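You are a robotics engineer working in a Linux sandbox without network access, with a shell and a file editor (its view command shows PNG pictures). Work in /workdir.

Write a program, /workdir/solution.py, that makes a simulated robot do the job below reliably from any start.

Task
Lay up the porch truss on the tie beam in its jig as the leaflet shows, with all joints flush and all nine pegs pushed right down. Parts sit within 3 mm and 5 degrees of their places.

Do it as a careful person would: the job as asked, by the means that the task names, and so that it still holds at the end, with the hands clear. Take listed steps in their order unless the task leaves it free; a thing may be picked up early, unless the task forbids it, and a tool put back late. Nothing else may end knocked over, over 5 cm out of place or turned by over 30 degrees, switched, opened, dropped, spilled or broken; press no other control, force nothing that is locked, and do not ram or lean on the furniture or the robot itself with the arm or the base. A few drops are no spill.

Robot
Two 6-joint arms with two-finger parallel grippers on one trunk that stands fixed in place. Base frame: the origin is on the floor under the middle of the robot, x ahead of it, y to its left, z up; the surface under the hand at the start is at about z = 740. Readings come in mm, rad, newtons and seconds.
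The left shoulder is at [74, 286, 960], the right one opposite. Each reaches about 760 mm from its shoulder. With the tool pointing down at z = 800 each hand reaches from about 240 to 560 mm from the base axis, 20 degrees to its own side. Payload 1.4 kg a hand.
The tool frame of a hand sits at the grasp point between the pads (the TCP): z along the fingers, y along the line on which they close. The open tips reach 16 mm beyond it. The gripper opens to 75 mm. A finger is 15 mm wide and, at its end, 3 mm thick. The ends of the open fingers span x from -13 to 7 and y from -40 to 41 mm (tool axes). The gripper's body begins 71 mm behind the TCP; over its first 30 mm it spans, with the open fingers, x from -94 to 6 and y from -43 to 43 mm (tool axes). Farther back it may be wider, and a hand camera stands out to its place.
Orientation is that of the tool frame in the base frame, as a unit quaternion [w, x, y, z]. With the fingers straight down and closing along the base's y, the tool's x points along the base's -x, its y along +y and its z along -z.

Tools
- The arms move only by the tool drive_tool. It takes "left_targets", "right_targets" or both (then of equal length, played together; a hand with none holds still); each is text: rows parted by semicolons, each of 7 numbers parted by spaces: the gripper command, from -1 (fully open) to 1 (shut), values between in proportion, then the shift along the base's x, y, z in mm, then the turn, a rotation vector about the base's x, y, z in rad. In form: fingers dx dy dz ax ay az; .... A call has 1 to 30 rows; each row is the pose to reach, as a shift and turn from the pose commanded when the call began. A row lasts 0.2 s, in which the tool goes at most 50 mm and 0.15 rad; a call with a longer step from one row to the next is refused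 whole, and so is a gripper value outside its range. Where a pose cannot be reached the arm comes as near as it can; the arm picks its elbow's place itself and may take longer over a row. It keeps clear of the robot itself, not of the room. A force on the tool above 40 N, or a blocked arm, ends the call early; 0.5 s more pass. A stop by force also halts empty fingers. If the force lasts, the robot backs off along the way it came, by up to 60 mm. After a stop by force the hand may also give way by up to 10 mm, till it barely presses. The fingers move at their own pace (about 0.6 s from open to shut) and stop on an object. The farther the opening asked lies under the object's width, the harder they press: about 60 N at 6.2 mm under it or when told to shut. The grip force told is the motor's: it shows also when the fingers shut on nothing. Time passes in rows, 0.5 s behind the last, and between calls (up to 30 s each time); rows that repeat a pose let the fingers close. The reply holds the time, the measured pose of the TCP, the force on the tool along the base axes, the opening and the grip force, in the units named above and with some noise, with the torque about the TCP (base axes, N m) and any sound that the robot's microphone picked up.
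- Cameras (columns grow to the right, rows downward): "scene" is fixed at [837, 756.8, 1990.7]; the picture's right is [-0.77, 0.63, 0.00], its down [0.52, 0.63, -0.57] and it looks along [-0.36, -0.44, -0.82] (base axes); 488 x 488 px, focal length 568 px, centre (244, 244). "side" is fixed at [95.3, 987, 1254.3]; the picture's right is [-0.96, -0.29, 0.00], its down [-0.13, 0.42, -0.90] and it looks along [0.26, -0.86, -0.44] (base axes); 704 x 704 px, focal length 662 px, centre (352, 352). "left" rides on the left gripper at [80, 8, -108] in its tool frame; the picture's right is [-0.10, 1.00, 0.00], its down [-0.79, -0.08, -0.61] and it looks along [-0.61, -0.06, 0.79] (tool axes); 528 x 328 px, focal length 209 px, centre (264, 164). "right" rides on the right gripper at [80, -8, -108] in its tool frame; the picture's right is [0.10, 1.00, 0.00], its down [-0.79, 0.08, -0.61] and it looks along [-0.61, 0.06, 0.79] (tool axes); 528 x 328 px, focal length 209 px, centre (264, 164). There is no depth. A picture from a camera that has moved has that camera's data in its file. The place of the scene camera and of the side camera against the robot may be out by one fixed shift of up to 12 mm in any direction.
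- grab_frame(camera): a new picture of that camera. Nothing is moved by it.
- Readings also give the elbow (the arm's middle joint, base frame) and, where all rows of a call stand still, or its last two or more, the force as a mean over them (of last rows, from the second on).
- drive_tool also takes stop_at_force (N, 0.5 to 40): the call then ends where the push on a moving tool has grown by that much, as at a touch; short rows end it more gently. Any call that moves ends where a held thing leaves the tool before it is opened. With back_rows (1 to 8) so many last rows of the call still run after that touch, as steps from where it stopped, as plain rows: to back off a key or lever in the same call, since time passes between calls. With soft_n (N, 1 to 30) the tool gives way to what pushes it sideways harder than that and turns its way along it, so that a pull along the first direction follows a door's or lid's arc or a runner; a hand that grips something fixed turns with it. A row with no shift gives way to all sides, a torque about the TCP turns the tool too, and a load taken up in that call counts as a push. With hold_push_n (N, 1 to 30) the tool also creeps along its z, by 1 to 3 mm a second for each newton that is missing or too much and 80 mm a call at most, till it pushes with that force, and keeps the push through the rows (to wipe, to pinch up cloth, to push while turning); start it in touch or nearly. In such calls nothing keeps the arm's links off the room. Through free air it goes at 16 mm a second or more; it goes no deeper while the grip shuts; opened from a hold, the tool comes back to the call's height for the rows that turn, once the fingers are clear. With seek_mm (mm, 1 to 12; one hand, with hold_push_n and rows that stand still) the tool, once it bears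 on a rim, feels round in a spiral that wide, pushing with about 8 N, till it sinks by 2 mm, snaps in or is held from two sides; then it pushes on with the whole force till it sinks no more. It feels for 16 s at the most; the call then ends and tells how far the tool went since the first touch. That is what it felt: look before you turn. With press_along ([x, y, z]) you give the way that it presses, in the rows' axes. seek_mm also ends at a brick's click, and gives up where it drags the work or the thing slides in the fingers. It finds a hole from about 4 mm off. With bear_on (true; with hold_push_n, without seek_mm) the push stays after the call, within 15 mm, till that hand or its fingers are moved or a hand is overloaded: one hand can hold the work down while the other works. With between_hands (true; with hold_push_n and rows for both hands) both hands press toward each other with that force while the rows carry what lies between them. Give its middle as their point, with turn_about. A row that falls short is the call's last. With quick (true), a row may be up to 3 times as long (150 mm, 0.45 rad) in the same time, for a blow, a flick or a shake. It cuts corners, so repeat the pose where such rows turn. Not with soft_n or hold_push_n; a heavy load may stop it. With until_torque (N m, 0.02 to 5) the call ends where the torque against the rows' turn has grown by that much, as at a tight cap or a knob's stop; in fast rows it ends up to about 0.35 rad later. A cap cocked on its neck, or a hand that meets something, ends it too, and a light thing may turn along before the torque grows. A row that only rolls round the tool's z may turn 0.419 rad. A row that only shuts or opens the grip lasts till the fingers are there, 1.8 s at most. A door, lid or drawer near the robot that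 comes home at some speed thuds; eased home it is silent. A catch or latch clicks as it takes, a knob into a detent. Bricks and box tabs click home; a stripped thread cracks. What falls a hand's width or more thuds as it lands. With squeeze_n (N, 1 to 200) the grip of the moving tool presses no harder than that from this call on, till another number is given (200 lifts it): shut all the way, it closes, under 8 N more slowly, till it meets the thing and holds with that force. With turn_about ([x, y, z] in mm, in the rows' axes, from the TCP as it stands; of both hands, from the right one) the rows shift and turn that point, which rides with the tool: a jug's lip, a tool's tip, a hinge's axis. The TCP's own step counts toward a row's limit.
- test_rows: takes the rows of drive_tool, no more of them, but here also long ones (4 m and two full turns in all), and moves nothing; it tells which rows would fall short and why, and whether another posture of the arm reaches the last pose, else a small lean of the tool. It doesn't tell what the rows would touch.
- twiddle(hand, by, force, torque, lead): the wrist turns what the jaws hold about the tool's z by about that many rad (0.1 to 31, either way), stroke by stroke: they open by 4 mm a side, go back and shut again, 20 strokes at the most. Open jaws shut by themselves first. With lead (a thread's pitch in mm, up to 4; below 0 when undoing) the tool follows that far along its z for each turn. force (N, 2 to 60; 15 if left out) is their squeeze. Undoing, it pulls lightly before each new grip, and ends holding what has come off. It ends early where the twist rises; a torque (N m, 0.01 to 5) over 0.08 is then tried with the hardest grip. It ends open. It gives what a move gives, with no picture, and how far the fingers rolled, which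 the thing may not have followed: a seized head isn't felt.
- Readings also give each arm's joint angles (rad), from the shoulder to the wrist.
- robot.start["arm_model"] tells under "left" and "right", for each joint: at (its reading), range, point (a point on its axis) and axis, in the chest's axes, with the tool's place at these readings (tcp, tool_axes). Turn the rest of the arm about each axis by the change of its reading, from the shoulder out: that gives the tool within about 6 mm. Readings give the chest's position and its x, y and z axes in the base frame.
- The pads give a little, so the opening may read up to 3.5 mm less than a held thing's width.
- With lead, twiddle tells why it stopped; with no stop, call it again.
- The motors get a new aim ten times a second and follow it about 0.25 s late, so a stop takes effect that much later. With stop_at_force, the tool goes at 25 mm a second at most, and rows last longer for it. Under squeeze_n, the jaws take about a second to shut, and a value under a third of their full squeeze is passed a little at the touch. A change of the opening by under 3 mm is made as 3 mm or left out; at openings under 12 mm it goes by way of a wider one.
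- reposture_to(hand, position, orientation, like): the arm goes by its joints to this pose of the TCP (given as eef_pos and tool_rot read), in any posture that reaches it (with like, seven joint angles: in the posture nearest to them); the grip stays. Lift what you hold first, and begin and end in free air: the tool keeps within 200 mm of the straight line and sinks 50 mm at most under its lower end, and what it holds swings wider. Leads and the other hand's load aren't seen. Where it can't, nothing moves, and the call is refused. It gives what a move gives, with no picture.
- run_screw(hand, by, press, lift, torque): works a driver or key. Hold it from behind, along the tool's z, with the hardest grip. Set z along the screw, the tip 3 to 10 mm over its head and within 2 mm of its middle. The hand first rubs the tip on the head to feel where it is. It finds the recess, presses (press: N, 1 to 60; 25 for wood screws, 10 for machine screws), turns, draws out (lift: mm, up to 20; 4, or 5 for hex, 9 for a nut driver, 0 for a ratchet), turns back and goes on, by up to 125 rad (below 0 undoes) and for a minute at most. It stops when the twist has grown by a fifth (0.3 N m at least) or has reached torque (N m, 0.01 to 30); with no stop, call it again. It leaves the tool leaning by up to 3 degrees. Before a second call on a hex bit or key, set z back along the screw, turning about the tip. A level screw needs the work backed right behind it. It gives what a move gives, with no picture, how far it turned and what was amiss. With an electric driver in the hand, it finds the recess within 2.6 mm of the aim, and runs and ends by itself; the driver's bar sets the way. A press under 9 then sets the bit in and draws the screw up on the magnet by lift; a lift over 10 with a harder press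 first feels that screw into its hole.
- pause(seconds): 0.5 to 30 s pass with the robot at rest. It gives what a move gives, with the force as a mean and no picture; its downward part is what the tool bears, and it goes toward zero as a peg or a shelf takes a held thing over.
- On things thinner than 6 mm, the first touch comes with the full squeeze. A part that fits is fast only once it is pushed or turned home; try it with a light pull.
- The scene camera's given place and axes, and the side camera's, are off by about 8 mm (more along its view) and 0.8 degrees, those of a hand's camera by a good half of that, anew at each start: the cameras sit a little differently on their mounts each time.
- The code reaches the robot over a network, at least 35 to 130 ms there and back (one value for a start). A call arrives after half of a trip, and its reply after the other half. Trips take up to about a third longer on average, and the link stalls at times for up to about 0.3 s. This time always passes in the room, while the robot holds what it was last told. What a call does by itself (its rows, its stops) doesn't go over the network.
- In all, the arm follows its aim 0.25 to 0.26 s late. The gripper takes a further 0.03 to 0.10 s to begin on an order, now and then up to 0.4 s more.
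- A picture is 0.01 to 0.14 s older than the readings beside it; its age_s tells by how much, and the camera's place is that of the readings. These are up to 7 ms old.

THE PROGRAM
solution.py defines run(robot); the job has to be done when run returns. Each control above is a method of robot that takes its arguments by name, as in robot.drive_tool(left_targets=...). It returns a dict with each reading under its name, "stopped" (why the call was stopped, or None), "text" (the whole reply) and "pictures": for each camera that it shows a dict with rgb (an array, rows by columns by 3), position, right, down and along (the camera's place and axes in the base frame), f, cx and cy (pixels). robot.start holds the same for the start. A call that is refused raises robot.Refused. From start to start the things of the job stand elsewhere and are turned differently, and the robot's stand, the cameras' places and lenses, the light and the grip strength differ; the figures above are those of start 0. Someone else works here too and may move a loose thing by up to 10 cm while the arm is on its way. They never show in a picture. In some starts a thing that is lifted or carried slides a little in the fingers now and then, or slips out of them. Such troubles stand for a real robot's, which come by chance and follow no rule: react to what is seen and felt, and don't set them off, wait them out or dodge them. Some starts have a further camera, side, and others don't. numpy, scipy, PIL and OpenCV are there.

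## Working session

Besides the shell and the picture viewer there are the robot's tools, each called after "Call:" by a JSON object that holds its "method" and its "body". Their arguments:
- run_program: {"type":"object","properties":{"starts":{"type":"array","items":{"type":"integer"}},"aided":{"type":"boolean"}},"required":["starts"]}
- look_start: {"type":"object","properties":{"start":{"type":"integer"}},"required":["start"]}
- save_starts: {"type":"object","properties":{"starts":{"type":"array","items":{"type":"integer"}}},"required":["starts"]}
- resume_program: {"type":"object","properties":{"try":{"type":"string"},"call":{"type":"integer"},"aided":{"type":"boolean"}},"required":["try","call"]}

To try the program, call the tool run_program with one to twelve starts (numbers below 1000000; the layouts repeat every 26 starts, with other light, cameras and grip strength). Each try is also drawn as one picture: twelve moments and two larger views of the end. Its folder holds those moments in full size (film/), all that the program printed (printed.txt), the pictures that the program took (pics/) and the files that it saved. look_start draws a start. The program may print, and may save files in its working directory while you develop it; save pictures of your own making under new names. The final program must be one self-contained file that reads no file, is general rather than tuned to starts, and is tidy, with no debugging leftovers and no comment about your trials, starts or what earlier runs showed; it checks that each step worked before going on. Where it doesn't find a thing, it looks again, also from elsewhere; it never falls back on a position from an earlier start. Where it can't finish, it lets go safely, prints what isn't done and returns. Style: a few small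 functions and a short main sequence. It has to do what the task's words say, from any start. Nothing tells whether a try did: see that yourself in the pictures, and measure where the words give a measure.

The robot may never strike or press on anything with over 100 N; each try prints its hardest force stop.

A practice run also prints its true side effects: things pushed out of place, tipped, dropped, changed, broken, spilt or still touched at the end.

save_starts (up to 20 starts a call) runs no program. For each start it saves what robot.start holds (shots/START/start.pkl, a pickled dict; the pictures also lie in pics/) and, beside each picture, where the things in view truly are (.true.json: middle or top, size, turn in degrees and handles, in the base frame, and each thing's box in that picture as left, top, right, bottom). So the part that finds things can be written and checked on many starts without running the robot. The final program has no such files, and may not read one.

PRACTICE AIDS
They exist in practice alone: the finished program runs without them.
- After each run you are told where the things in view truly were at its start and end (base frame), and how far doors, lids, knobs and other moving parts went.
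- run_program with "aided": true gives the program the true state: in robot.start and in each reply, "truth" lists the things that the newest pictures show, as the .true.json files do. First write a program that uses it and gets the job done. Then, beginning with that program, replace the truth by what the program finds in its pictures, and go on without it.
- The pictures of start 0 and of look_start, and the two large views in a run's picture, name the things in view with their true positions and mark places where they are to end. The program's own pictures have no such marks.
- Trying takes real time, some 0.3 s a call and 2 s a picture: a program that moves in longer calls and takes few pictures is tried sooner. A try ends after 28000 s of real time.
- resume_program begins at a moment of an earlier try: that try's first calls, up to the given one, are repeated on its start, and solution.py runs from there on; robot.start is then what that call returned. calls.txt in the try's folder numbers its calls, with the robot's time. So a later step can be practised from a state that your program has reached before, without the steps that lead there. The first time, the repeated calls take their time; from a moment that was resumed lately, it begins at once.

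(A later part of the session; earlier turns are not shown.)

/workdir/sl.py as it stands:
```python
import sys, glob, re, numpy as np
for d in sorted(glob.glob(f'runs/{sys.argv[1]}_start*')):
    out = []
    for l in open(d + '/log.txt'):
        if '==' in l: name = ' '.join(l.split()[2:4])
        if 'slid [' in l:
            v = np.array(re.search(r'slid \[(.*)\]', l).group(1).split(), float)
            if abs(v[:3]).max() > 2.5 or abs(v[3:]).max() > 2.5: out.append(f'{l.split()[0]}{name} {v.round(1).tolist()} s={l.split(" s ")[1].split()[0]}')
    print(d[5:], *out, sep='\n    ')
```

```bash
cd /workdir && ls && wc -l src/*.py && cat g.sh && cat build.sh
```

```text
__pycache__
ba.py
build.sh
calib.pkl
dbg.py
dbgtools.py
dev.py
ed.py
exp_head.py
fing.pkl
fing.py
g.sh
geo.py
kin.py
l.sh
old
pics
rect.py
replay.py
runs
sets3.pkl
sheet.py
shots
show.py
sl.py
solution.py
src
start0
t10.py
t11.py
t12.py
t13.py
t14.py
t15.py
t16.py
t17.py
t18.py
t19.py
t20.py
t21.py
t22.py
t23.py
t24.py
t25.py
t26.py
t27.py
t6.py
t7.py
t8.py
t9.py
v
vw.py
x1.py
x2.py
x3.py
x4.py
x5.py
x6.py
x_survey.py
  211 src/a_shapes.py
  224 src/b_sight.py
  133 src/c_arm.py
   99 src/d_scene.py
  161 src/e_plan.py
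  162 src/f_find.py
  286 src/g_job.py
 1276 total
#!/bin/bash
# digest of the odd events of a run
cd /workdir; for d in runs/$1_start*; do echo -n "${d#runs/}: "; awk '/==/{n=$3 $4; sub(/(left|right)$/,"",n)} /STUCK/{printf "STUCK(%s) ",n} /TROUBLE|MIMIC|again|!!|Error|Refused|Not fin/{l=$0; sub(/TROUBLE Trying again, as the /,"",l); sub(/SITS True.*looked again/,"relook",l); printf "%s | ",substr(l,1,90)} /SITS False/{if(n!="peg")printf "%s | ",substr($0,1,30)} /laid up/{printf "DONE"} END{print ""}' $d/log.txt; done
#!/bin/bash
cd /workdir; cat src/[a-z]_*.py dbg.py "$1" > solution.py; python -m py_compile solution.py
```

```bash
cd /workdir && cp -r src old/src_026; ./g.sh 026 | head -100; python sl.py 026 | head -40
```

```text
026_start100: [222] cleat is not where it was. | DONE
026_start101: DONE
026_start102: [401] relook | DONE
026_start103: [379] relook | DONE
026_start85: [146] left strut is not where it was. | DONE
026_start86: DONE
026_start87: DONE
026_start88: STUCK(rightrafter) DONE
026_start89: [60] king post is not where it was. | DONE
026_start92: [76] !! stopped in row 5 (left hand): the held thing left the tool; the commanded pose is  | [76] left arm was stopped: stopped in row 5 (left hand): the held thing left the tool; the | STUCK(leftrafter) STUCK(leftrafter) STUCK(leftrafter) [520] relook | DONE
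026_start94: [70] !! stopped in row 1 (left hand): the held thing left the tool; the commanded pose is  | [70] left arm was stopped: stopped in row 1 (left hand): the held thing left the tool; the | STUCK(rightstrut) DONE
026_start96: [479] relook | DONE
026_start100
026_start101
    [283]cleat left [0.4, -0.5, -3.2, -1.2, 0.2, 0.2] s=0.88
026_start102
    [186]left strut [-3.8, 0.3, -0.0, -0.5, -0.2, -0.9] s=0.72
    [204]left strut [0.8, -0.0, 1.1, -0.3, -2.6, -0.1] s=0.8
026_start103
026_start85
026_start86
    [209]right strut [-3.3, 0.0, -1.2, 0.5, -0.2, -0.0] s=0.79
026_start87
026_start88
    [171]left strut [-0.2, -0.0, 1.7, -0.4, -2.8, 0.0] s=0.86
    [268]cleat left [-3.6, 0.0, -1.3, 1.0, -0.9, -0.6] s=0.83
026_start89
    [128]left rafter [0.8, -0.5, 0.5, -3.0, -0.3, -0.6] s=0.6
    [230]right strut [-0.7, 0.2, -2.5, 0.4, 0.0, 0.1] s=0.85
026_start92
    [158]left rafter [-1.0, -0.0, -1.7, 0.5, 5.3, -0.1] s=0.94
    [174]left rafter [-1.1, 0.0, -3.0, 0.5, 6.7, -0.1] s=0.78
026_start94
    [223]right strut [-1.6, -0.5, 2.9, 0.5, 0.5, 0.8] s=0.6
    [234]right strut [-1.1, -0.1, 5.5, 0.4, 1.2, 0.2] s=0.67
026_start96
```

```bash
cd /workdir && cat src/a_shapes.py src/b_sight.py
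```

```text
"""Lay up the porch truss in its jig: king post, rafters, struts, cleats, then nine pegs.

Lengths are in mm and angles in rad; a pose is a 4 x 4 matrix. The timbers are drawn in the truss's own
axes (origin under the tie beam's middle hole, x to the apex, y to the left), so that a timber is in
its place when its pose equals the jig's.
"""
from contextlib import suppress
from functools import lru_cache
from itertools import islice, product

import cv2
import numpy as np
from numpy.linalg import inv, norm, solve
from scipy.spatial.transform import Rotation

R2 = np.sqrt(2)
UP = np.array([0, 0, 1.])
TABLE, BOARD, THICK = 740., 9., 30.


class Failure(Exception):
    """The job cannot be finished."""


class Trouble(Failure):
    """A step did not work, but may be tried again."""


# ---------------------------------------------------------------- poses

def pose(at=(0, 0, 0), turn=(0, 0, 0)):
    m = np.eye(4)
    m[:3, :3], m[:3, 3] = cv2.Rodrigues(np.array(turn, float))[0], at
    return m


def apply(m, points):
    return np.asarray(points, float) @ m[:3, :3].T + m[:3, 3]


def nudged(m, step, pivot=None):
    """The pose shifted by step[:3] and turned by step[3:] about the pivot."""
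    pivot = m[:3, 3] if pivot is None else pivot
    return pose(pivot + step[:3], step[3:]) @ pose(-pivot) @ m


def step_to(m, goal, pivot=None):
    """The step that nudges a pose onto the goal."""
    pivot = m[:3, 3] if pivot is None else pivot
    change = goal @ inv(m)
    return np.r_[apply(change, pivot) - pivot, cv2.Rodrigues(change[:3, :3])[0][:, 0]]


def raised(m, height):
    return pose(UP * height) @ m


def hand_pose(at, facing, lean=0., roll=0.):
    """Fingers down, the camera behind them as seen along `facing`; their tips swung ahead and to the left."""
    return pose(at, UP * facing) @ pose(turn=(roll, 0, 0)) @ pose(turn=(0, np.pi - lean, 0))


def heading(m):
    return np.arctan2(m[1, 0], m[0, 0])


def facing_of(tool):
    return np.arctan2(-tool[0, 1], tool[1, 1])


def wrapped(angle):
    return (angle + np.pi) % (2 * np.pi) - np.pi


# ---------------------------------------------------------------- shapes

def circle(x, y, radius, count=16):
    return [(x + radius * np.cos(a), y + radius * np.sin(a)) for a in np.arange(count) * 2 * np.pi / count]


def ring(outline, z):
    return [(*p, z) for p in outline + outline[:1]]


def sampled(lines, spacing):
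    """Points along some broken lines, and the direction at each."""
    rows = [(*(a + (b - a) * t), *((b - a) / norm(b - a))) for line in map(np.array, lines) for a, b in zip(line, line[1:])
            for n in [max(1, int(norm(b - a) / spacing))] for t in (np.arange(n) + .5) / n]
    return np.hsplit(np.reshape(rows, (-1, 6)), 2)


class Shape:
    """A solid made of upright prisms (outline, bottom, top), with points along its edges and hole rims.

    A hold is a way to take it: (x, y, direction along the pads, width, depth of the fingertips, cost).
    `rests` are its poses when it lies loose on the origin; its outline is then at the height `brow`."""
    CELL, turns, rolls = .4, [np.eye(4)], (0, .17, -.17, .34, -.34)

    def __init__(self, prisms, holes=(), holds=()):
        self.prisms, self.holes, self.holds = prisms, holes, holds
        self.corners = np.array([(*p, z) for outline, *ends in prisms for p in outline for z in ends], float)
        self.low, self.high, self.levels = self.corners.min(0), self.corners.max(0), np.unique(self.corners[:, 2])
        self.middle, self.size = (self.low + self.high) / 2, norm(self.high - self.low)
        self.rests, self.brow = [pose(-self.middle * (1, 1, 0))], self.high[2]
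        columns, rows = ((self.high - self.low)[:2] / self.CELL).astype(int) + 10
        self.filled = np.zeros((len(self.levels) + 1, rows, columns), np.uint8)
        for outline, bottom, top in prisms:
            cells = np.round(((outline - self.low[:2]) / self.CELL + 4.5) * 16).astype(np.int32)
            for k in np.flatnonzero((self.levels > bottom) & (self.levels <= top)):
                cv2.fillPoly(self.filled[k], [cells], 1, shift=4)
        self.points, self.tangents = self.trace()

    def inside(self, points):
        cell = ((points[..., :2] - self.low[:2]) / self.CELL + 5).astype(int)
        cell = np.clip(cell, 0, np.array(self.filled.shape[:0:-1]) - 1)
        return self.filled[np.searchsorted(self.levels, points[..., 2]), cell[..., 1], cell[..., 0]] > 0

    def trace(self):
        flat, along = sampled([ring(outline, z) for outline, *ends in self.prisms for z in ends], 2.5)
        across = np.cross(along, UP)
        edge = sum(self.inside(flat + .8 * (i * across + j * UP)) for i, j in product((1, -1), repeat=2)) % 2 == 1
        upright, up = sampled([[(*p, bottom), (*p, top)] for outline, bottom, top in self.prisms for p in outline], 2.5)
        around = sum(self.inside(upright + (*p, 0)) for p in circle(0, 0, 2, 24))
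        corner = (abs(around - 12) > 1) & (around < 22)
        rims, round_ = sampled([ring(circle(x, y, 6.5, 24), z) for x, y, z in self.holes], 2.5)
        return np.r_[flat[edge], upright[corner], rims], np.r_[along[edge], up[corner], round_]

    def edges(self, eye):
        """Edge points and their directions, as seen from the eye."""
        return self.points, self.tangents

    def hides(self, points, eye):
        ray = (eye - points) / norm(eye - points, axis=1, keepdims=True)
        ray /= np.maximum(abs(ray[:, 2:]), .35)
        reach = np.array([1.2, 2.5, 4.5, 7, 10, 14, 18, 23, 28, 34, 42, 52])[:, None]
        return self.inside(points[:, None] + ray[:, None] * reach).any(1)

    def mirrored(self):
        return Shape(mirror(self.prisms), [(x, -y, z) for x, y, z in self.holes],
                     [(x, -y, -direction, *rest) for x, y, direction, *rest in self.holds])


class Peg(Shape):
    """A round peg that stands on its pointed end. Its outline turns to face the eye."""
    turns, rolls = [pose(turn=UP * k * np.pi / 8) for k in range(16)], (0,)

    def __init__(self):
        super().__init__([(circle(0, 0, 6.1), 4, 55)], holds=[(0, 0, 0, 12, 14, 0)])
        on_its_side, self.brow = pose(turn=(0, -np.pi / 2, 0)) @ pose(-self.middle), 6
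        self.rests = [pose(UP * self.brow, UP * turn) @ on_its_side for turn in (0, np.pi)]

    def trace(self):
        tip = [(3 * np.sin(a), 3 * np.cos(a), 0) for a in np.linspace(0, np.pi, 9)]
        return sampled([ring(circle(0, 0, 6), 55), [(0, 6, 55), (0, 6, 8), *tip, (0, -6, 8), (0, -6, 55)]], 1.4)

    def edges(self, eye):
        turn = pose(turn=UP * np.arctan2(eye[1], eye[0]))
        return apply(turn, self.points), apply(turn, self.tangents)

    def hides(self, points, eye):
        return super().hides(points, eye) & (norm(points[:, :2], axis=1) > 6.5)


def mirror(prisms):
    return [([(x, -y) for x, y in outline], bottom, top) for outline, bottom, top in prisms]


def both_sides(half):
    return half + [(x, -y) for x, y in half[::-1] if y]


def box(x0, x1, y0, y1):
    return [(x0, y0), (x1, y0), (x1, y1), (x0, y1)]


def on_rafter(along, out):
    """A point given along the left rafter from its foot hole, and outward from its middle line."""
    return (along + out) / R2, 230 + (out - along) / R2


LOWER, UPPER = (0, 15), (15, THICK)
TIE_HALF = [([(-19, 27.5), (19, 27.5), (19, 183.4), (-19, 221.4)], *UPPER),
            ([(-19, 276.6), (19, 238.6), (19, 292), (-19, 292)], *UPPER),
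            (box(19.5, 37.4, 118.2, 161.8), 0, 12), (box(-37.4, -19.5, 118.2, 161.8), 0, 12)]
JIG = Shape(TIE_HALF + mirror(TIE_HALF) + [(box(-19, 19, -292, 292), *LOWER),
                                           (both_sides([(-62, 312), (0, 312), (288, 24)]), -BOARD, 0)],
            [(0, 0, 15), (0, 230, 15), (0, -230, 15)])
POST_FOOT, POST_HEAD = [(-46, 14.6), (-33.6, 27)], [(266, 27), (284, 0)]
POST = Shape([(both_sides(POST_FOOT + [(57.3, 27), (30.3, 0)]), *UPPER),
              (both_sides([(73.7, 0), (100.7, 27), (175.5, 27), (202.5, 0)]), *UPPER),
              (both_sides([(257.5, 0), (230.5, 27)] + POST_HEAD), *UPPER),
              (both_sides(POST_FOOT + [(-19.5, 27)]), *LOWER), (both_sides([(19.5, 27)] + POST_HEAD), *LOWER)],
             [(0, 0, THICK), (66, 14, 15), (66, -14, 15), (216, 14, 15), (216, -14, 15)],
             [(x, 0, 0, 54, 21, cost) for x, cost in ((125, 0), (160, .5))])
SOCKET = [on_rafter(133.4 + s, out) for s, out in ((8.5, 19), (12.5, 6.5), (-12.5, 6.5), (-8.5, 19))]
TAIL = [on_rafter(-52, 19), on_rafter(-52, -19)]
RAFTER = Shape([(TAIL + [on_rafter(183.9, -19), on_rafter(183.9, 19)] + SOCKET, *UPPER),
                ([on_rafter(214.9, 19), on_rafter(214.9, -19), (202.8, .35), (256.5, .35)], *UPPER),
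                (TAIL + [(-19.5, 222.6), (-19.5, 276.4)], *LOWER),
                ([(19.5, 237.4), (19.5, 183.6), (175.7, 27.4), (229.5, 27.4)] + SOCKET, *LOWER)],
               [(0, 230, THICK), (216, 14, THICK), (141, 89, 15)],
               [(*on_rafter(s, 0), -np.pi / 4, 38, 21, cost) for s, cost in ((160, 0), (108, .5), (70, 2))])
STRUT = Shape([([(31.3, .4), (73.5, .4), on_rafter(214.3, 18.9), on_rafter(184.5, 18.9)], *UPPER),
               ([(58.4, 27.5), (100.6, 27.5), on_rafter(214.3, -19.5), on_rafter(184.5, -19.5)], *LOWER)],
              [(66, 14, THICK), (141, 89, THICK)],
              [(52 + t / R2, t / R2, np.pi / 4, 30, 16, cost) for t, cost in ((84, 0), (50, 1), (110, 1))])
CLEAT = Shape([(both_sides([(-12.4, 11.8), (0, 7.7), (0, 20.9), (24.4, 13)]), 0, THICK)],
              holds=[(6, 0, np.pi / 2, 36.8, 12, 0), (0, 0, 0, 41.8, 18, 2)])
RACK = Shape([(box(-56, 56, -56, 56), 0, 32)])
LEAFLET = Shape([(box(0, 6, -210, 210), -2, 0)])
PEG = Peg()


# ---------------------------------------------------------------- sight

# A finger's outline as its own camera sees it: tool x, distance out from the pad, tool z.
FINGER = np.array([(-40.3, 1.4, -26), (-8.1, -.2, 11.5), (5.3, 0, 15.6), (6.4, 2.6, 15.2), (6.8, 7.4, -12.5),
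                   (6.9, 17.5, -37)])
STAND_FRONT, STAND_SIDE, STAND_TOP = 170., 455., 872.


class Thing:
    """A part with its pose: in the base frame, or in the tool frame of the arm that holds it."""

    def __init__(self, name, shape):
        self.name, self.shape, self.pose, self.holder = name, shape, None, None

    def place(self):
        return self.holder.tool() @ self.pose if self.holder else self.pose

    def middle(self):
        return apply(self.place(), self.shape.middle)


class View:
    """One picture from a hand's camera."""

    def __init__(self, picture, opening):
        self.image = cv2.GaussianBlur(picture['rgb'].astype(np.float32) ** 1.5 / 16, (0, 0), .6)
        self.focal, self.centre = picture['f'], np.array([picture['cx'], picture['cy']])
        self.camera, self.opening = pose(picture['position']), opening
        self.camera[:3, :3] = Rotation.from_matrix(
            np.transpose([picture[axis] for axis in ('right', 'down', 'along')])).as_matrix()

    def play(self):
        """The step from where the arm should have been to where this picture is known to be taken."""
        return step_to(self.arm.true(self.read), self.camera @ inv(self.arm.mount))

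    def project(self, points):
        """Pixels of points that are given in the camera's axes."""
        return points[..., :2] / np.maximum(points[..., 2:], 1) * self.focal + self.centre

    def at(self, pixels, image=None):
        pixels = (pixels - .5).astype(np.float32)
        return cv2.remap(self.image if image is None else image, pixels[..., 0], pixels[..., 1], cv2.INTER_LINEAR)

    def mask_gripper(self, mount):
        self.free = np.zeros(self.image.shape[:2], np.uint8)
        self.free[3:-3, 3:-3] = 1
        finger = np.r_[FINGER, [(7, 29, -50), (7, 29, -62), (-80, 1, -62)]] + (0, self.opening / 2, 0)
        body = [(8, y * (self.opening / 2 + 29), z) for y in (1, -1) for z in (-58, -70)]
        for part in (finger, finger * (1, -1, 1), body + [(8, y, -100) for y in (50, -50)]):
            outline = cv2.convexHull(self.project(apply(inv(mount), part)).astype(np.int32))
            cv2.fillPoly(self.free, [outline], 0)
            cv2.polylines(self.free, [outline], True, 0, 6)

    def takes_in(self, points, camera):
        """Which points of the base frame are in the picture, near enough and clear of the gripper and the stand."""
        ray = camera[:3, 3] - points
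        at_stand = points + ray * (STAND_TOP - points[..., 2:]) / ray[..., 2:]
        hidden = (at_stand[..., 0] < STAND_FRONT + 8) & (abs(at_stand[..., 1]) < STAND_SIDE + 8)
        seen = apply(inv(camera), points)
        free = self.at(self.project(seen).reshape(len(seen), -1, 2), self.free).reshape(hidden.shape) > 0
        return free & ~hidden & (seen[..., 2] > 30) & (norm(ray, axis=-1) < 520)

    def worth(self, points, camera):
        """How many of the points a picture takes in, and from how near."""
        return np.mean(self.takes_in(points, camera)) ** 2 / norm(points - camera[:3, 3], axis=1).mean()

    def match(self, points, tangents, reach):
        """Look across each edge point for an edge in the picture.

        Gives its offset in pixels, its weight, and the pixels it moves for a mm that the point moves."""
        pixels = self.project(points)
        along = self.project(points + tangents) - pixels
        length = norm(along, axis=1, keepdims=True)
        along, across = along / length, along[:, ::-1] * (1, -1) / length
        offsets = np.arange(-np.ceil(reach) - 1.5, np.ceil(reach) + 1.6, .5)
        line = pixels[:, None] + offsets[:, None] * across[:, None]
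        profile = sum(self.at(line + k * along[:, None]) for k in (-1, 0, 1)) / 3
        slope = norm(profile[:, 2:] - profile[:, :-2], axis=2)
        before, peak, after = slope[:, :-2], slope[:, 1:-1], slope[:, 2:]
        contrast = peak / (1.5 * norm(profile[:, 2:-2], axis=2) + 16)
        where = offsets[2:-2] + .25 * (before - after) / np.minimum(before - 2 * peak + after, -1e-6)
        weight = np.where((peak >= before) & (peak > after) & (contrast > .04), contrast / (contrast + .12), 0)
        best = np.arange(len(points)), np.argmax(weight * np.exp(-1.4 * (where / reach) ** 2), 1)
        gain = np.c_[across, -(across * points[:, :2]).sum(1) / points[:, 2]] * self.focal / points[:, 2:]
        return where[best], weight[best] * np.minimum(1, length[:, 0]), gain


def robust_step(slopes, offsets, weights, reach, prior, pull):
    """Least squares with a prior, in which matches that disagree with the rest lose their say."""
    step = np.zeros(slopes.shape[1])
    for share in (1.3, 1, .7, .5, .5):
        say = weights * np.maximum(0, 1 - ((offsets - slopes @ step) / max(1.2, reach * share)) ** 2) ** 2
        say = say * min(1, (2.5 / reach) ** 2)
        known = slopes.T @ (slopes * say[:, None])
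        step = solve(known + prior, slopes.T @ (say * offsets) + pull)
    return step, known


def weakest(normals, agrees):
    """The share of edge points that agree with the picture, among those that face the way for which it is least."""
    normals = np.r_[normals / (norm(normals, axis=1, keepdims=True) + 1e-9), 2 * np.eye(2)]
    agrees = np.r_[agrees, [agrees.mean()] * 2]
    return np.linalg.eigvals(solve(normals.T @ normals, normals.T * agrees @ normals)).real.min()


def visible_edges(view, camera, things, places):
    """For each thing, those of its edge points that nothing hides from the camera."""
    eye, found = camera[:3, 3], {}
    for thing in things:
        points, tangents = thing.shape.edges(apply(inv(places[thing]), eye))
        there = apply(places[thing], points)
        keep = view.takes_in(there, camera)
        for other, place in places.items():
            local = apply(inv(place), there)
            near = keep & (norm(local - np.clip(local, other.shape.low, other.shape.high), axis=1) < 110)
            keep[near] = ~other.shape.hides(local[near], apply(inv(place), eye))
        if keep.sum() >= 12:
            found[thing] = points[keep], tangents[keep]
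    return found


class Fit:
    """The camera's pose and those of some things, fitted to the edges in one picture.

    `change` holds a step for the tool and one for each thing; `spread` is its covariance beforehand."""

    def __init__(self, view, things, others, spread, change, reaches):
        self.things, self.change, prior = things, change.copy(), inv(spread)
        self.known, self.support, self.count, rows = prior * 0, {}, {}, []
        expected = view.arm.true(view.read)
        for k, reach in enumerate(reaches):
            tool = nudged(expected, self.change[:6])
            camera, places = tool @ view.arm.mount, {other: other.place() for other in others}
            for thing, step in zip(things, self.change[6:].reshape(-1, 6)):
                own = nudged(thing.pose, step, apply(thing.pose, thing.shape.middle))
                places[thing] = tool @ own if thing.holder else own
            if k in (0, len(reaches) - 3):
                self.edges = visible_edges(view, camera, things, places)
            if not self.edges:
                break
            rows = [self.rows(view, tool, camera, thing, places[thing], reach) for thing in self.edges]
            step, self.known = robust_step(*map(np.concatenate, zip(*rows)), reach, prior, -prior @ self.change)
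            self.change += step
        self.camera, self.places, self.score = camera, places, -self.change @ prior @ self.change / 2
        for thing, (slopes, offsets, weights) in zip(self.edges, rows):
            agrees = np.exp(-(offsets - slopes @ step) ** 2) * (weights > 0)
            self.support[thing] = weakest(slopes[:, 6 + 6 * things.index(thing):][:, :2], agrees)
            self.count[thing], self.score = len(agrees), self.score + (agrees - .4).sum()
        self.confirmed = [thing for thing in self.edges if self.support[thing] > .52]
        self.good = [thing for thing in self.edges if self.support[thing] > .66]

    def rows(self, view, tool, camera, thing, place, reach):
        points, tangents = self.edges[thing]
        seen = inv(camera) @ place
        offsets, weights, gain = view.match(apply(seen, points), tangents @ seen[:3, :3].T, reach)
        slopes, column = np.zeros((len(points), len(self.change))), 6 + 6 * self.things.index(thing)
        gain, there = gain @ camera[:3, :3].T, apply(place, points)
        turning = np.cross(there - apply(place, thing.shape.middle), gain)
        if thing.holder:
            slopes[:, column:column + 6] = np.c_[gain @ tool[:3, :3], turning @ tool[:3, :3]]
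        else:
            slopes[:, column:column + 6] = np.c_[gain, turning]
            slopes[:, :6] = -np.c_[gain, np.cross(there - tool[:3, 3], gain)]
        return slopes, offsets, weights


def find_mount(views, mount):
    """Where the camera truly sits on the hand, from the outline of the open fingers."""
    view = views[0]
    view_image, view.image = view.image, np.percentile([v.image for v in views], 85, axis=0).astype(np.float32)
    finger = FINGER + (0, view.opening / 2, 0)
    points, tangents = sampled([finger, finger[::-1] * (1, -1, 1)], 1.4)
    seen = apply(inv(mount), points)
    along = view.project(seen + tangents @ mount[:3, :3]) - view.project(seen)
    across = 2 * along[:, ::-1] * (1, -1) / norm(along, axis=1, keepdims=True)
    shifts = np.mgrid[-18:19:1.3, -12:13:1., -20:21:1.3].reshape(3, -1).T
    pixels = view.project(seen - (shifts @ mount[:3, :3])[:, None])
    light = np.log(cv2.GaussianBlur(view.image.mean(2), (0, 0), 1) + 6) / 1.5
    contrast = np.clip(view.at(pixels + across, light) - view.at(pixels - across, light), -.4, .4).mean(1)
    nominal, mount = mount, pose(shifts[np.argmax(abs(contrast))]) @ mount
    prior = np.diag(np.repeat([8, .004], 3) ** -2.)
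    for reach in (3, 2, 2):
        offsets, weights, gain = view.match(apply(inv(mount), points), tangents @ mount[:3, :3], reach)
        gain = gain @ mount[:3, :3].T
        slopes = -np.c_[gain, np.cross(points - mount[:3, 3], gain)]
        mount = nudged(mount, robust_step(slopes, offsets, 4 * weights, reach, prior, prior @ step_to(mount, nominal))[0])
    view.image = view_image
    return mount


class Mosaic:
    """The edges in some pictures, laid on a level plane as a complex map whose angle is twice their direction."""

    def __init__(self, views, height, low, high, cell=3.):
        grid = np.dstack(np.meshgrid(*(np.arange(a, b, cell / 2) for a, b in zip(low, high)), [height]))
        field, cover = 0, 1e-3
        for view in views:
            seen = apply(inv(view.camera), grid)
            light = np.log(view.at(view.project(seen)) + 8) / cell
            edges = ((np.gradient(light, axis=1) + 1j * np.gradient(light, axis=0)) ** 2).mean(2)
            weight = view.takes_in(grid, view.camera) * (200 / norm(seen, axis=2)) ** 4
            field, cover = field - weight * edges / (abs(edges) + .03 ** 2), cover + weight
        field = np.dstack([(field / cover).real, (field / cover).imag]).astype(np.float32)
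        self.field, self.grid = cv2.GaussianBlur(field, (0, 0), 1.5)[::2, ::2], grid[::2, ::2]
        self.views, self.height, self.cell = views, height, cell

    def places(self, shape, allowed=True, turn_range=np.pi, count=7):
        """The poses on the floor z = 0 at which the outline of a shape shows best."""
        points, tangents = apply(shape.rests[0], shape.points), shape.tangents @ shape.rests[0][:3, :3].T
        top = (abs(points[:, 2] - shape.brow) < 1) | (points[:, 2] == 0) & (shape is JIG)
        points, tangents = points[top] @ (1, 1j, 0), tangents[top] @ (1, 1j, 0)
        half = int(abs(points).max() / self.cell) + 2
        field, best, best_turn = np.pad(self.field, ((half, half), (half, half), (0, 0))), -1, 0
        for turn in np.arange(-turn_range, turn_range, min(.1, 2 / half, turn_range / 3)):
            cells = np.round(points * np.exp(1j * turn) / self.cell) + half * (1 + 1j)
            kernel = np.zeros((2 * half + 1,) * 2, np.complex64)
            np.add.at(kernel, (cells.imag.astype(int), cells.real.astype(int)), (tangents * np.exp(1j * turn)) ** 2)
            score = cv2.matchTemplate(field, np.dstack([kernel.real, kernel.imag]), cv2.TM_CCORR) * allowed
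            best, best_turn = np.maximum(best, score), np.where(score > best, turn, best_turn)
        peaks = zip(*np.nonzero((best == cv2.dilate(best, np.ones((7, 7)))) & (best > 0)))
        return [pose(self.grid[peak] * (1, 1, 0), UP * best_turn[peak]) @ rest
                for peak in sorted(peaks, key=lambda peak: -best[peak])[:count] for rest in shape.rests]
```

```bash
cd /workdir && cat src/c_arm.py src/d_scene.py src/e_plan.py
```

```text
# ---------------------------------------------------------------- arms

AXES = np.array([(0, 0, 1), (0, 1, 0), (0, 1, 0), (0, 1, 0), (1, 0, 0), (0, 0, 1.)])
LINKS = np.array([(20, 0, 0), (0, 0, 264), (0, 0, 252.2), (0, 0, 73.8), (0, 0, 166.7), (43.2, 0, 0)])
LIMITS = np.array([(-2.5, 2.5), (-1.53, 2.05), (0, 2.81), (-1.29, 1.776), (-1.53, 1.53), (-2.059, 2.059)])
FULL_OPENING = 75.


class Arm:
    """An arm, with what is known of how its true pose departs from its readings."""

    def __init__(self, robot, name):
        self.robot, self.name, self.side = robot, name, 1 if name == 'left' else -1
        self.base = np.array([60, 300 * self.side, 960.])
        self.note(robot.start)
        self.aim = self.read
        self.nominal_mount = self.mount = inv(self.read) @ View(robot.start['pictures'][name], 0).camera
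        self.faults, self.play, self.grip, self.load = np.zeros(17), np.zeros(6), FULL_OPENING, None

    def note(self, reply):
        self.read = pose(reply[self.name + '_eef_pos'],
                         Rotation.from_quat(np.roll(reply[self.name + '_tool_rot'], -1)).as_rotvec())
        self.opening, self.force = reply[self.name + '_width'], np.array(reply[self.name + '_ft_force'])

    def chain(self, joints):
        frames = [pose(self.base)]
        for axis, angle, link in zip(AXES, joints, LINKS):
            frames.append(frames[-1] @ pose(turn=axis * angle) @ pose(link))
        return frames

    def joints(self, tool):
        """Joint angles for a tool pose; beyond the reach, the elbow's is the shortfall, below zero."""
        wrist = apply(tool, -LINKS[4] - LINKS[5]) - self.base
        swing = np.arctan2(wrist[1], wrist[0])
        out = np.array([np.cos(swing), np.sin(swing), 0])
        pitch = np.arctan2(tool[:3, 2] @ out, tool[2, 2]) % (2 * np.pi)
        far, high = wrist @ out - 20 - 73.8 * np.sin(pitch), wrist[2] - 73.8 * np.cos(pitch)
        bend = (far ** 2 + high ** 2 - 264 ** 2 - 252.2 ** 2) / (2 * 264 * 252.2)
        elbow = np.arccos(max(bend, -1)) if bend < 1 else 1 - bend
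        shoulder = np.arctan2(far, high) - np.arctan2(252.2 * np.sin(elbow), 264 + 252.2 * np.cos(elbow))
        x, y, _ = (out * np.cos(pitch) - UP * np.sin(pitch)) @ tool[:3, :3]
        return np.array([swing, shoulder, elbow, pitch - shoulder - elbow,
                         np.arcsin(tool[:3, 2] @ np.cross(out, UP)), np.arctan2(-y, x)])

    def leverage(self, read):
        """How errors of the six joints, of the base's tilt, of the hand's place and of the base's move the tool."""
        frames = np.array(self.chain(self.joints(read)))
        axes = np.r_[np.einsum('nij,nj->ni', frames[:6, :3, :3], AXES), np.eye(2, 3), read[:3, :3].T]
        pivots = np.r_[frames[:6, :3, 3], [self.base] * 2, [read[:3, 3]] * 3]
        return np.r_[np.c_[np.cross(axes, read[:3, 3] - pivots), axes], np.c_[read[:3, :3].T, np.zeros((3, 3))],
                     np.eye(3, 6)].T

    def true(self, read):
        return nudged(read, self.leverage(read) @ self.faults)

    def tool(self):
        """The tool's true pose, with the play that the last picture showed."""
        return nudged(self.true(self.read), self.play)

    def reading_for(self, tool):
        return nudged(tool, -self.leverage(tool) @ self.faults - self.play)

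    def slack(self, tool):
        """How far the nearest joint is from its end at this true pose."""
        joints = self.joints(self.reading_for(tool))
        return min(*(joints - LIMITS[:, 0] - (0, 0, .2, 0, 0, 0)), *(LIMITS[:, 1] - joints))

    def send(self, readings):
        """Play rows that should end in these readings; tells why the arm did not get there, if it did not."""
        rows = ';'.join(' '.join(f'{v:.4f}' for v in (1 - 2 * self.grip / FULL_OPENING, *step_to(self.aim, reading)))
                        for reading in readings)
        reply = self.robot.drive_tool(**{self.name + '_targets': rows})
        self.note(reply)
        short = norm(step_to(self.read, readings[-1]) * np.repeat((1, 280), 3)) > 35
        self.aim = self.read if reply['stopped'] or short else readings[-1]
        return reply['stopped'] or short and 'it fell short'

    def follow(self, path, trim=1.):
        """Go along true poses, making up the share `trim` of what the hand fell short of its last aim."""
        self.aim = nudged(self.aim, trim * step_to(self.aim, self.read))
        readings = [self.reading_for(tool) for tool in path]
        for k in range(0, len(path), 22):
            if stopped := self.send(readings[k:k + 22]):
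                return stopped

    def move(self, goal, pace=.5, trim=1.):
        """Go on to a pose near by."""
        return self.follow(self.arc(nudged(self.true(self.aim), self.play), goal, pace=pace), trim)

    def is_empty(self):
        return self.opening < 5

    def expect(self, stopped):
        if stopped:
            raise Trouble(f'the {self.name} arm was stopped: {stopped}')

        self.grip = opening
        self.send([self.aim] * 4)

    def arc(self, start, goal, inward=0., upward=0., pace=1.):
        """Poses along an arc about the arm's base, on which the wrist keeps within its range."""
        def polar(tool):
            x, y = tool[:2, 3] - self.base[:2]
            swing = np.arctan2(y, x)
            return np.array([swing, np.hypot(x, y), tool[2, 3], swing + wrapped(facing_of(tool) - swing)])

        first, change = polar(start), polar(goal) - polar(start)
        tilt = step_to(start, pose(turn=-UP * change[3]) @ goal)[3:]
        length = norm(change[:3] * (first[1] + max(change[1], 0), 1, 1)) + 2 * np.hypot(inward, upward)
        count = int(max(length / 26, (abs(change[3]) + norm(tilt)) / .085) / pace) + 1
        path = []
        for t in (1 - np.cos(np.pi * np.arange(1, count + 1) / count)) / 2:
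            swing, radius, z, _ = first + t * change + np.sqrt(4 * t * (1 - t)) * np.array([0, -inward, upward, 0])
            path.append(pose(turn=UP * t * change[3]) @ pose(turn=t * tilt) @ start)
            path[-1][:3, 3] = *(self.base[:2] + radius * np.array([np.cos(swing), np.sin(swing)])), z
        return path

    def station(self, swing, radius, z, lean=0., twist=0.):
        """A pose given about the arm's own base; a swing above zero is outward."""
        swing *= self.side
        at = *(self.base[:2] + radius * np.array([np.cos(swing), np.sin(swing)])), z
        return hand_pose(at, swing + twist * self.side, lean)

    def picture(self):
        view = View(self.robot.grab_frame(camera=self.name)['pictures'][self.name], self.opening)
        view.arm, view.read = self, view.camera @ inv(self.nominal_mount)
        self.read = view.read
        view.camera = self.tool() @ self.mount
        view.mask_gripper(self.mount)
        return view


# ---------------------------------------------------------------- what is where

FAULT_DOUBT = np.array([.012, .02, .02, .03, .03, .05, .004, .012, .004, .004, .004, 2, 2, 3, 7, 4, 3])
PLAY_DOUBT = np.array([.003, .004, .004, .005, .007, .004, 0, 0, .001, .001, .001, .5, .5, .5, 1, 1, .5])
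FINE, WIDE = (7, 5, 3, 2, 2), (20, 14, 10, 7, 5, 3, 2, 2)
CHANCE = np.random.default_rng(0)


def lying(shift, turn):
    """Doubt about a thing that lies flat."""
    return np.array([shift, shift, .1, .001, .001, turn])


def rough(shape, place):
    """Doubt about a thing that has just been found. Where it is tipped, its height and slope are open too."""
    return lying(3, 4 / shape.size) + (abs(place[2, :3]).max() < .9999) * np.array([4, 4, 5, .06, .06, .04])


class Belief:
    """A Kalman filter over the arms' faults and the poses of all things."""

    def __init__(self, arms, things):
        self.arms, self.probe = arms, Thing('probe', None)
        self.things = things = things + [self.probe]
        sizes = [len(FAULT_DOUBT)] * len(arms) + [6] * len(things)
        self.slot = dict(zip(arms + things, np.split(np.arange(sum(sizes)), np.cumsum(sizes))))
        self.spread = np.diag(np.r_[np.tile(FAULT_DOUBT, len(arms)), np.ones(6 * len(things))] ** 2)

    def put(self, thing, place, doubt, holder=None):
        """Start afresh on a thing, from this pose in the base frame."""
        thing.holder, thing.pose = holder, inv(holder.tool()) @ place if holder else place
        slot = self.slot[thing]
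        self.spread[slot], self.spread[:, slot] = 0, 0
        self.loosen(thing, doubt)

    def loosen(self, thing, doubt):
        slot = self.slot[thing]
        self.spread[slot, slot] += np.square(doubt)

    def known(self):
        return [thing for thing in self.things if thing.pose is not None]

    def fit(self, view, things, tries=1, reaches=FINE, start=None, persist=False):
        """The best fit of a picture; what it does not confirm is tried again from elsewhere. Nothing is taken over."""
        lever = view.arm.leverage(view.read)
        link = np.zeros((6 + 6 * len(things), len(self.spread)))
        link[:6, self.slot[view.arm]] = lever
        for k, thing in enumerate(things):
            link[6 + 6 * k + np.arange(6), self.slot[thing]] = 1
        spread = link @ self.spread @ link.T
        spread[:6, :6] += lever * PLAY_DOUBT ** 2 @ lever.T
        others = [thing for thing in self.known() if thing not in things]
        best = Fit(view, things, others, spread, np.zeros(len(spread)) if start is None else start, reaches)
        for _ in range(tries - 1):
            settled = [thing for thing in best.good if not (persist and thing.holder)]
            if len(settled) == len(best.edges):
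                break
            keep = np.repeat([any(not t.holder for t in settled)] + [t in settled for t in things], 6)
            start = np.where(keep, best.change, np.linalg.cholesky(spread) @ CHANCE.normal(size=len(spread)))
            best = max(best, Fit(view, things, others, spread, start, reaches), key=lambda fit: fit.score)
        best.link, best.spread = link, spread
        return best

    def study(self, view, tries=4, reaches=FINE, start=None, persist=False):
        """Take over what a picture confirms of the known things, and tell which those are."""
        things = self.known()
        fit = self.fit(view, things, tries, reaches, start, persist)
        if len(fit.confirmed) < len(fit.edges):
            start = fit.change[np.repeat([True] + [thing in fit.confirmed for thing in things], 6)]
            fit = self.fit(view, [thing for thing in things if thing in fit.confirmed], 1, FINE[2:], start)
        self.accept(view.arm, fit)
        view.camera, view.shows = fit.camera, fit.confirmed
        return view.shows

    def check(self, views, shape, place, doubt):
        """How well the pictures bear out a shape near this pose, and the best of their fits."""
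        probe, points, reaches = self.probe, apply(place, shape.points[::4]), WIDE if doubt[0] > 5 else FINE
        probe.shape = shape
        self.put(probe, place, doubt)
        nearest = sorted(views, key=lambda view: -view.worth(points, view.camera))[:3]
        fits = [self.fit(view, [probe], 3, reaches, np.r_[view.play(), np.zeros(6)]) for view in nearest]
        probe.pose, counts = None, np.array([fit.count.get(probe, 0) for fit in fits])
        support = counts @ [fit.support.get(probe, 0) for fit in fits] / (counts.sum() + 20)
        return support, max(fits, key=lambda fit: fit.score)

    def accept(self, arm, fit):
        prior = inv(fit.spread)
        gain = self.spread @ fit.link.T @ prior
        self.spread = self.spread - gain @ (fit.spread - inv(prior + fit.known)) @ gain.T
        self.spread = (self.spread + self.spread.T) / 2
        change = gain @ fit.change
        for owner, slot in self.slot.items():
            if isinstance(owner, Arm):
                owner.faults = owner.faults + change[slot]
            elif owner.pose is not None:
                owner.pose = nudged(owner.pose, change[slot], apply(owner.pose, owner.shape.middle))
        arm.play = fit.change[:6] - fit.link[:6] @ change


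# ---------------------------------------------------------------- room to move

LEANS, STEEP_LEANS = (0, .15, .3, .45, .6, -.15, -.3), (.95, -.87)
RELAY_COST, LAST_RESORT = 3, 12


class Relief:
    """The heights of all that stands in the room, seen from above in cells of 1 mm."""
    CORNER, SIZE = np.array([-100, -1000]), (2000, 1100)

    def __init__(self, scene, without=()):
        blocks = [(box(-100, STAND_FRONT + 4, -STAND_SIDE - 4, STAND_SIDE + 4), STAND_TOP)]
        blocks += [(outline, 1100) for y in (1, -1) for outline in (circle(60, 300 * y, 75), box(-100, 999, 800 * y, 999 * y))]
        blocks += [(apply(scene.leaflet, [(*p, 0) for p in box(x - 3, 170, -218, 218)])[:, :2], TABLE + 1.73 * x + 9)
                   for x in range(0, 160, 5) if scene.leaflet is not None]
        for thing in scene.known():
            if not thing.holder and thing not in without:
                for outline, *ends in thing.shape.prisms:
                    corners = apply(thing.pose, [(*p, z) for z in ends[::-1] for p in outline])
                    flat = corners[:, :2].astype(np.float32)
                    upright = thing.pose[2, 2] > .998
                    blocks.append((flat[:len(outline)] if upright else cv2.convexHull(flat)[:, 0], corners[:, 2].max()))
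        self.grown = {0: np.full(self.SIZE, TABLE, np.float32)}
        for outline, top in sorted(blocks, key=lambda block: block[1]):
            cv2.fillPoly(self.grown[0], [np.round((outline - self.CORNER) * 4).astype(np.int32)], float(top), shift=2)

    def under(self, points, margin=0):
        """The greatest height within the margin of each point; for a margin below zero, the least."""
        if margin not in self.grown:
            disc = cv2.getStructuringElement(cv2.MORPH_ELLIPSE, (2 * abs(margin) + 1,) * 2)
            self.grown[margin] = (cv2.dilate if margin > 0 else cv2.erode)(self.grown[0], disc)
        cell = np.clip(points[..., :2] - self.CORNER + .5, 0, np.subtract(self.SIZE[::-1], 1)).astype(int)
        return self.grown[margin][cell[..., 1], cell[..., 0]]

    def headroom(self, points, margin):
        return (points[:, 2] - self.under(points, margin)).min()

    def settle(self, shape, place):
        """The pose in which a thing comes to rest when it is let down here."""
        points, middle = apply(place, np.r_[shape.points, shape.corners]), apply(place, shape.middle)
        slopes = np.mgrid[-15:16, -15:16].reshape(2, -1).T * .02
        lifts = (self.under(points, -4) - points[:, 2] - slopes @ (points - middle)[:, :2].T).max(1)
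        k = np.argmin(lifts + 3 * norm(slopes, axis=1))
        return nudged(place, np.r_[UP * lifts[k], slopes[k, 1], -slopes[k, 0], 0], middle)


@lru_cache
def hand_points(opening):
    """Points on the outside of the fingers, the gripper's body and the camera, in the tool frame."""
    finger = [(x, side * (opening / 2 + out), z) for z in (16, 11, 6, 0, -6, -12, -20, -30, -45, -60)
              for x in np.linspace(max(-8.1 - .86 * (11.5 - z), -70), 7, 7) for side in (1, -1)
              for out in (0, np.interp(z, FINGER[:2:-1, 2], FINGER[:2:-1, 1], left=28))]
    body = [(x, y * half, z) for x in np.linspace(-96, 8, 8) for y in np.linspace(-1, 1, 7)
            for half, z in ((46, -70), (55, -100), (55, -150))]
    camera = [(86 + x, y, -116 + z) for x, z in circle(0, 0, 28) for y in (-26, -9, 9, 26)]
    return np.array(finger + body + camera)


def rating(arm, relief, tool, opening):
    """How awkward a pose of the hand is, near the ends of the joints or near things."""
    slack = min(arm.slack(raised(tool, height)) for height in (0, 60))
    if slack < .01:
        return np.inf
    points = apply(tool, hand_points(round(min(opening, FULL_OPENING))))
    tight = next((cost for margin, room, cost in ((7, 2, 0), (4, 2, .7), (2, 2, 2), (1, -1, LAST_RESORT))
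                  if relief.headroom(points, margin) > room), np.inf)
    return tight + 6 * max(0, .35 - slack) + LAST_RESORT * (slack < .06)


class Grip:
    """A way for an arm to hold a thing. The tool's pose in the thing's axes is `tool`, and `closed` once it is shut."""

    def __init__(self, arm, shape, hold, turned, lean, roll):
        x, y, direction, self.width, depth, cost = hold
        self.arm, self.shape, self.cost = arm, shape, cost + 6 * lean ** 2 + 40 * roll ** 2
        tip = np.array([x, y, shape.high[2] - (17 if roll else depth)])
        self.tool, self.closed = (hand_pose(tip, direction + turned, lean, r) @ pose((0, 0, -15)) for r in (roll, 0))

    def taking(self, relief, place):
        """The cost of taking the thing at this pose, and the best turn of the grip about a round thing."""
        return min(((rating(self.arm, relief, place @ turn @ self.tool, self.width + 14) + self.cost / 2, turn)
                    for turn in self.shape.turns), key=first_of)

    def putting(self, relief, seat):
        return min(seat.cost(self.arm, relief, turn @ self.closed, self.width) for turn in self.shape.turns) + self.cost / 2


def first_of(option):
    return option[0]


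def resting_places(relief, shape):
    """Level, free places between the two arms, the nearest to both first."""
    feet = shape.points[shape.points[:, 2] == 0]
    feet = (feet[::len(feet) // 12] + shape.middle * (1, 1, 0)) / 2
    for x, y in sorted(product(range(240, 520, 14), range(-150, 151, 14)), key=lambda p: np.hypot(p[0] - 60, abs(p[1]) + 300)):
        for turn in np.arange(16) * np.pi / 8:
            place = pose((x, y, 0), UP * turn) @ shape.rests[0]
            floor = relief.under(apply(place, shape.points[::2]), 7).max()
            if floor < TABLE + 42 and relief.under(apply(place, feet), 0).min() > floor - 1:
                yield Seat(lambda place=raised(place, floor): place, SET_DOWN)


def stops_for(scene, thing, relief):
    """Where a thing can be put for the time being."""
    return scene.free_holes() if thing.shape is PEG else islice(resting_places(relief, thing.shape), 300)


def plan(scene, thing, seat):
    """The grip to take a thing with, and the seat to bring it to: where no one grip serves, a stop on the way."""
    relief, shape = Relief(scene, [thing]), thing.shape
    leans = LEANS + STEEP_LEANS * int(thing.pose[2, 2] < .8)
    grips = [Grip(arm, shape, *way) for arm in scene.arms
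             for way in product(shape.holds, (0,) if shape is PEG else (0, np.pi), leans, shape.rolls)]
    takes = {grip: grip.taking(relief, thing.pose)[0] for grip in grips}
    fits = {grip: grip.putting(relief, seat) + grip.cost for grip in grips if grip.cost < 2.5}
    options = [(takes[grip] + fits[grip], grip, seat) for grip in fits]
    firsts, seconds = (sorted((g for g in cost if cost[g] < np.inf), key=cost.get)[:6] for cost in (takes, fits))
    if firsts and seconds and min(map(first_of, options)) > takes[firsts[0]] + fits[seconds[0]] + RELAY_COST:
        for stop in stops_for(scene, thing, relief):
            cost, grip = min(((takes[grip] + grip.putting(relief, stop), grip) for grip in firsts), key=first_of)
            if cost < np.inf:
                cost += min(fits[second] + second.taking(relief, stop.place())[0] for second in seconds)
                options.append((cost + RELAY_COST, grip, stop))
    cost, grip, stop = min(options, key=first_of)
    if cost == np.inf:
        raise Trouble(f'there is no way to bring the {thing.name} to its place')
    turn = grip.taking(relief, thing.pose)[1]
    grip.tool, grip.closed = turn @ grip.tool, turn @ grip.closed
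    return grip, stop


def travel(scene, arm, goal, grip):
    """Lift clear, swing over on a free way with the fingers at `grip`, and come down. A load gets room to tip."""
    relief, start = Relief(scene), arm.tool()
    points = [hand_points(round(opening)) for opening in (arm.opening, max(grip, 12))]
    points = np.vstack(points + [apply(pose(turn=(0, tip, 0)) @ arm.load.pose, arm.load.shape.points[::3])
                                 for tip in (-.17, .17) if arm.load])

    def clear(tool):
        for _ in range(18):
            if relief.headroom(apply(tool, points), 14) > 14 or arm.slack(raised(tool, 5)) < min(.03, arm.slack(tool)):
                break
            tool = raised(tool, 5)
        return tool

    def risk(way):
        path = arm.arc(*ends, *way, pace=.5)
        swept = np.vstack([apply(tool, points) for tool in path])
        room = sum(min(0, relief.headroom(swept, margin) - 5 - margin / 2) / margin ** 2 for margin in (4, 9, 16))
        return -room + 30 * max(0, .03 - min(map(arm.slack, path[::-3]))) + np.hypot(*way) * 1e-5

    ends = clear(start), clear(goal)
    ways = [(0, 0)] if risk((0, 0)) == 0 else product((0, 50, 110, -50), (0, 25, 55, 100, 150))
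    path = arm.arc(*ends, *min(ways, key=risk)) + arm.arc(ends[1], goal, pace=.6)
    if ends[0] is not start:
        arm.expect(arm.move(ends[0], .6, 0))
    arm.grip = grip
    arm.expect(arm.follow(path))
```

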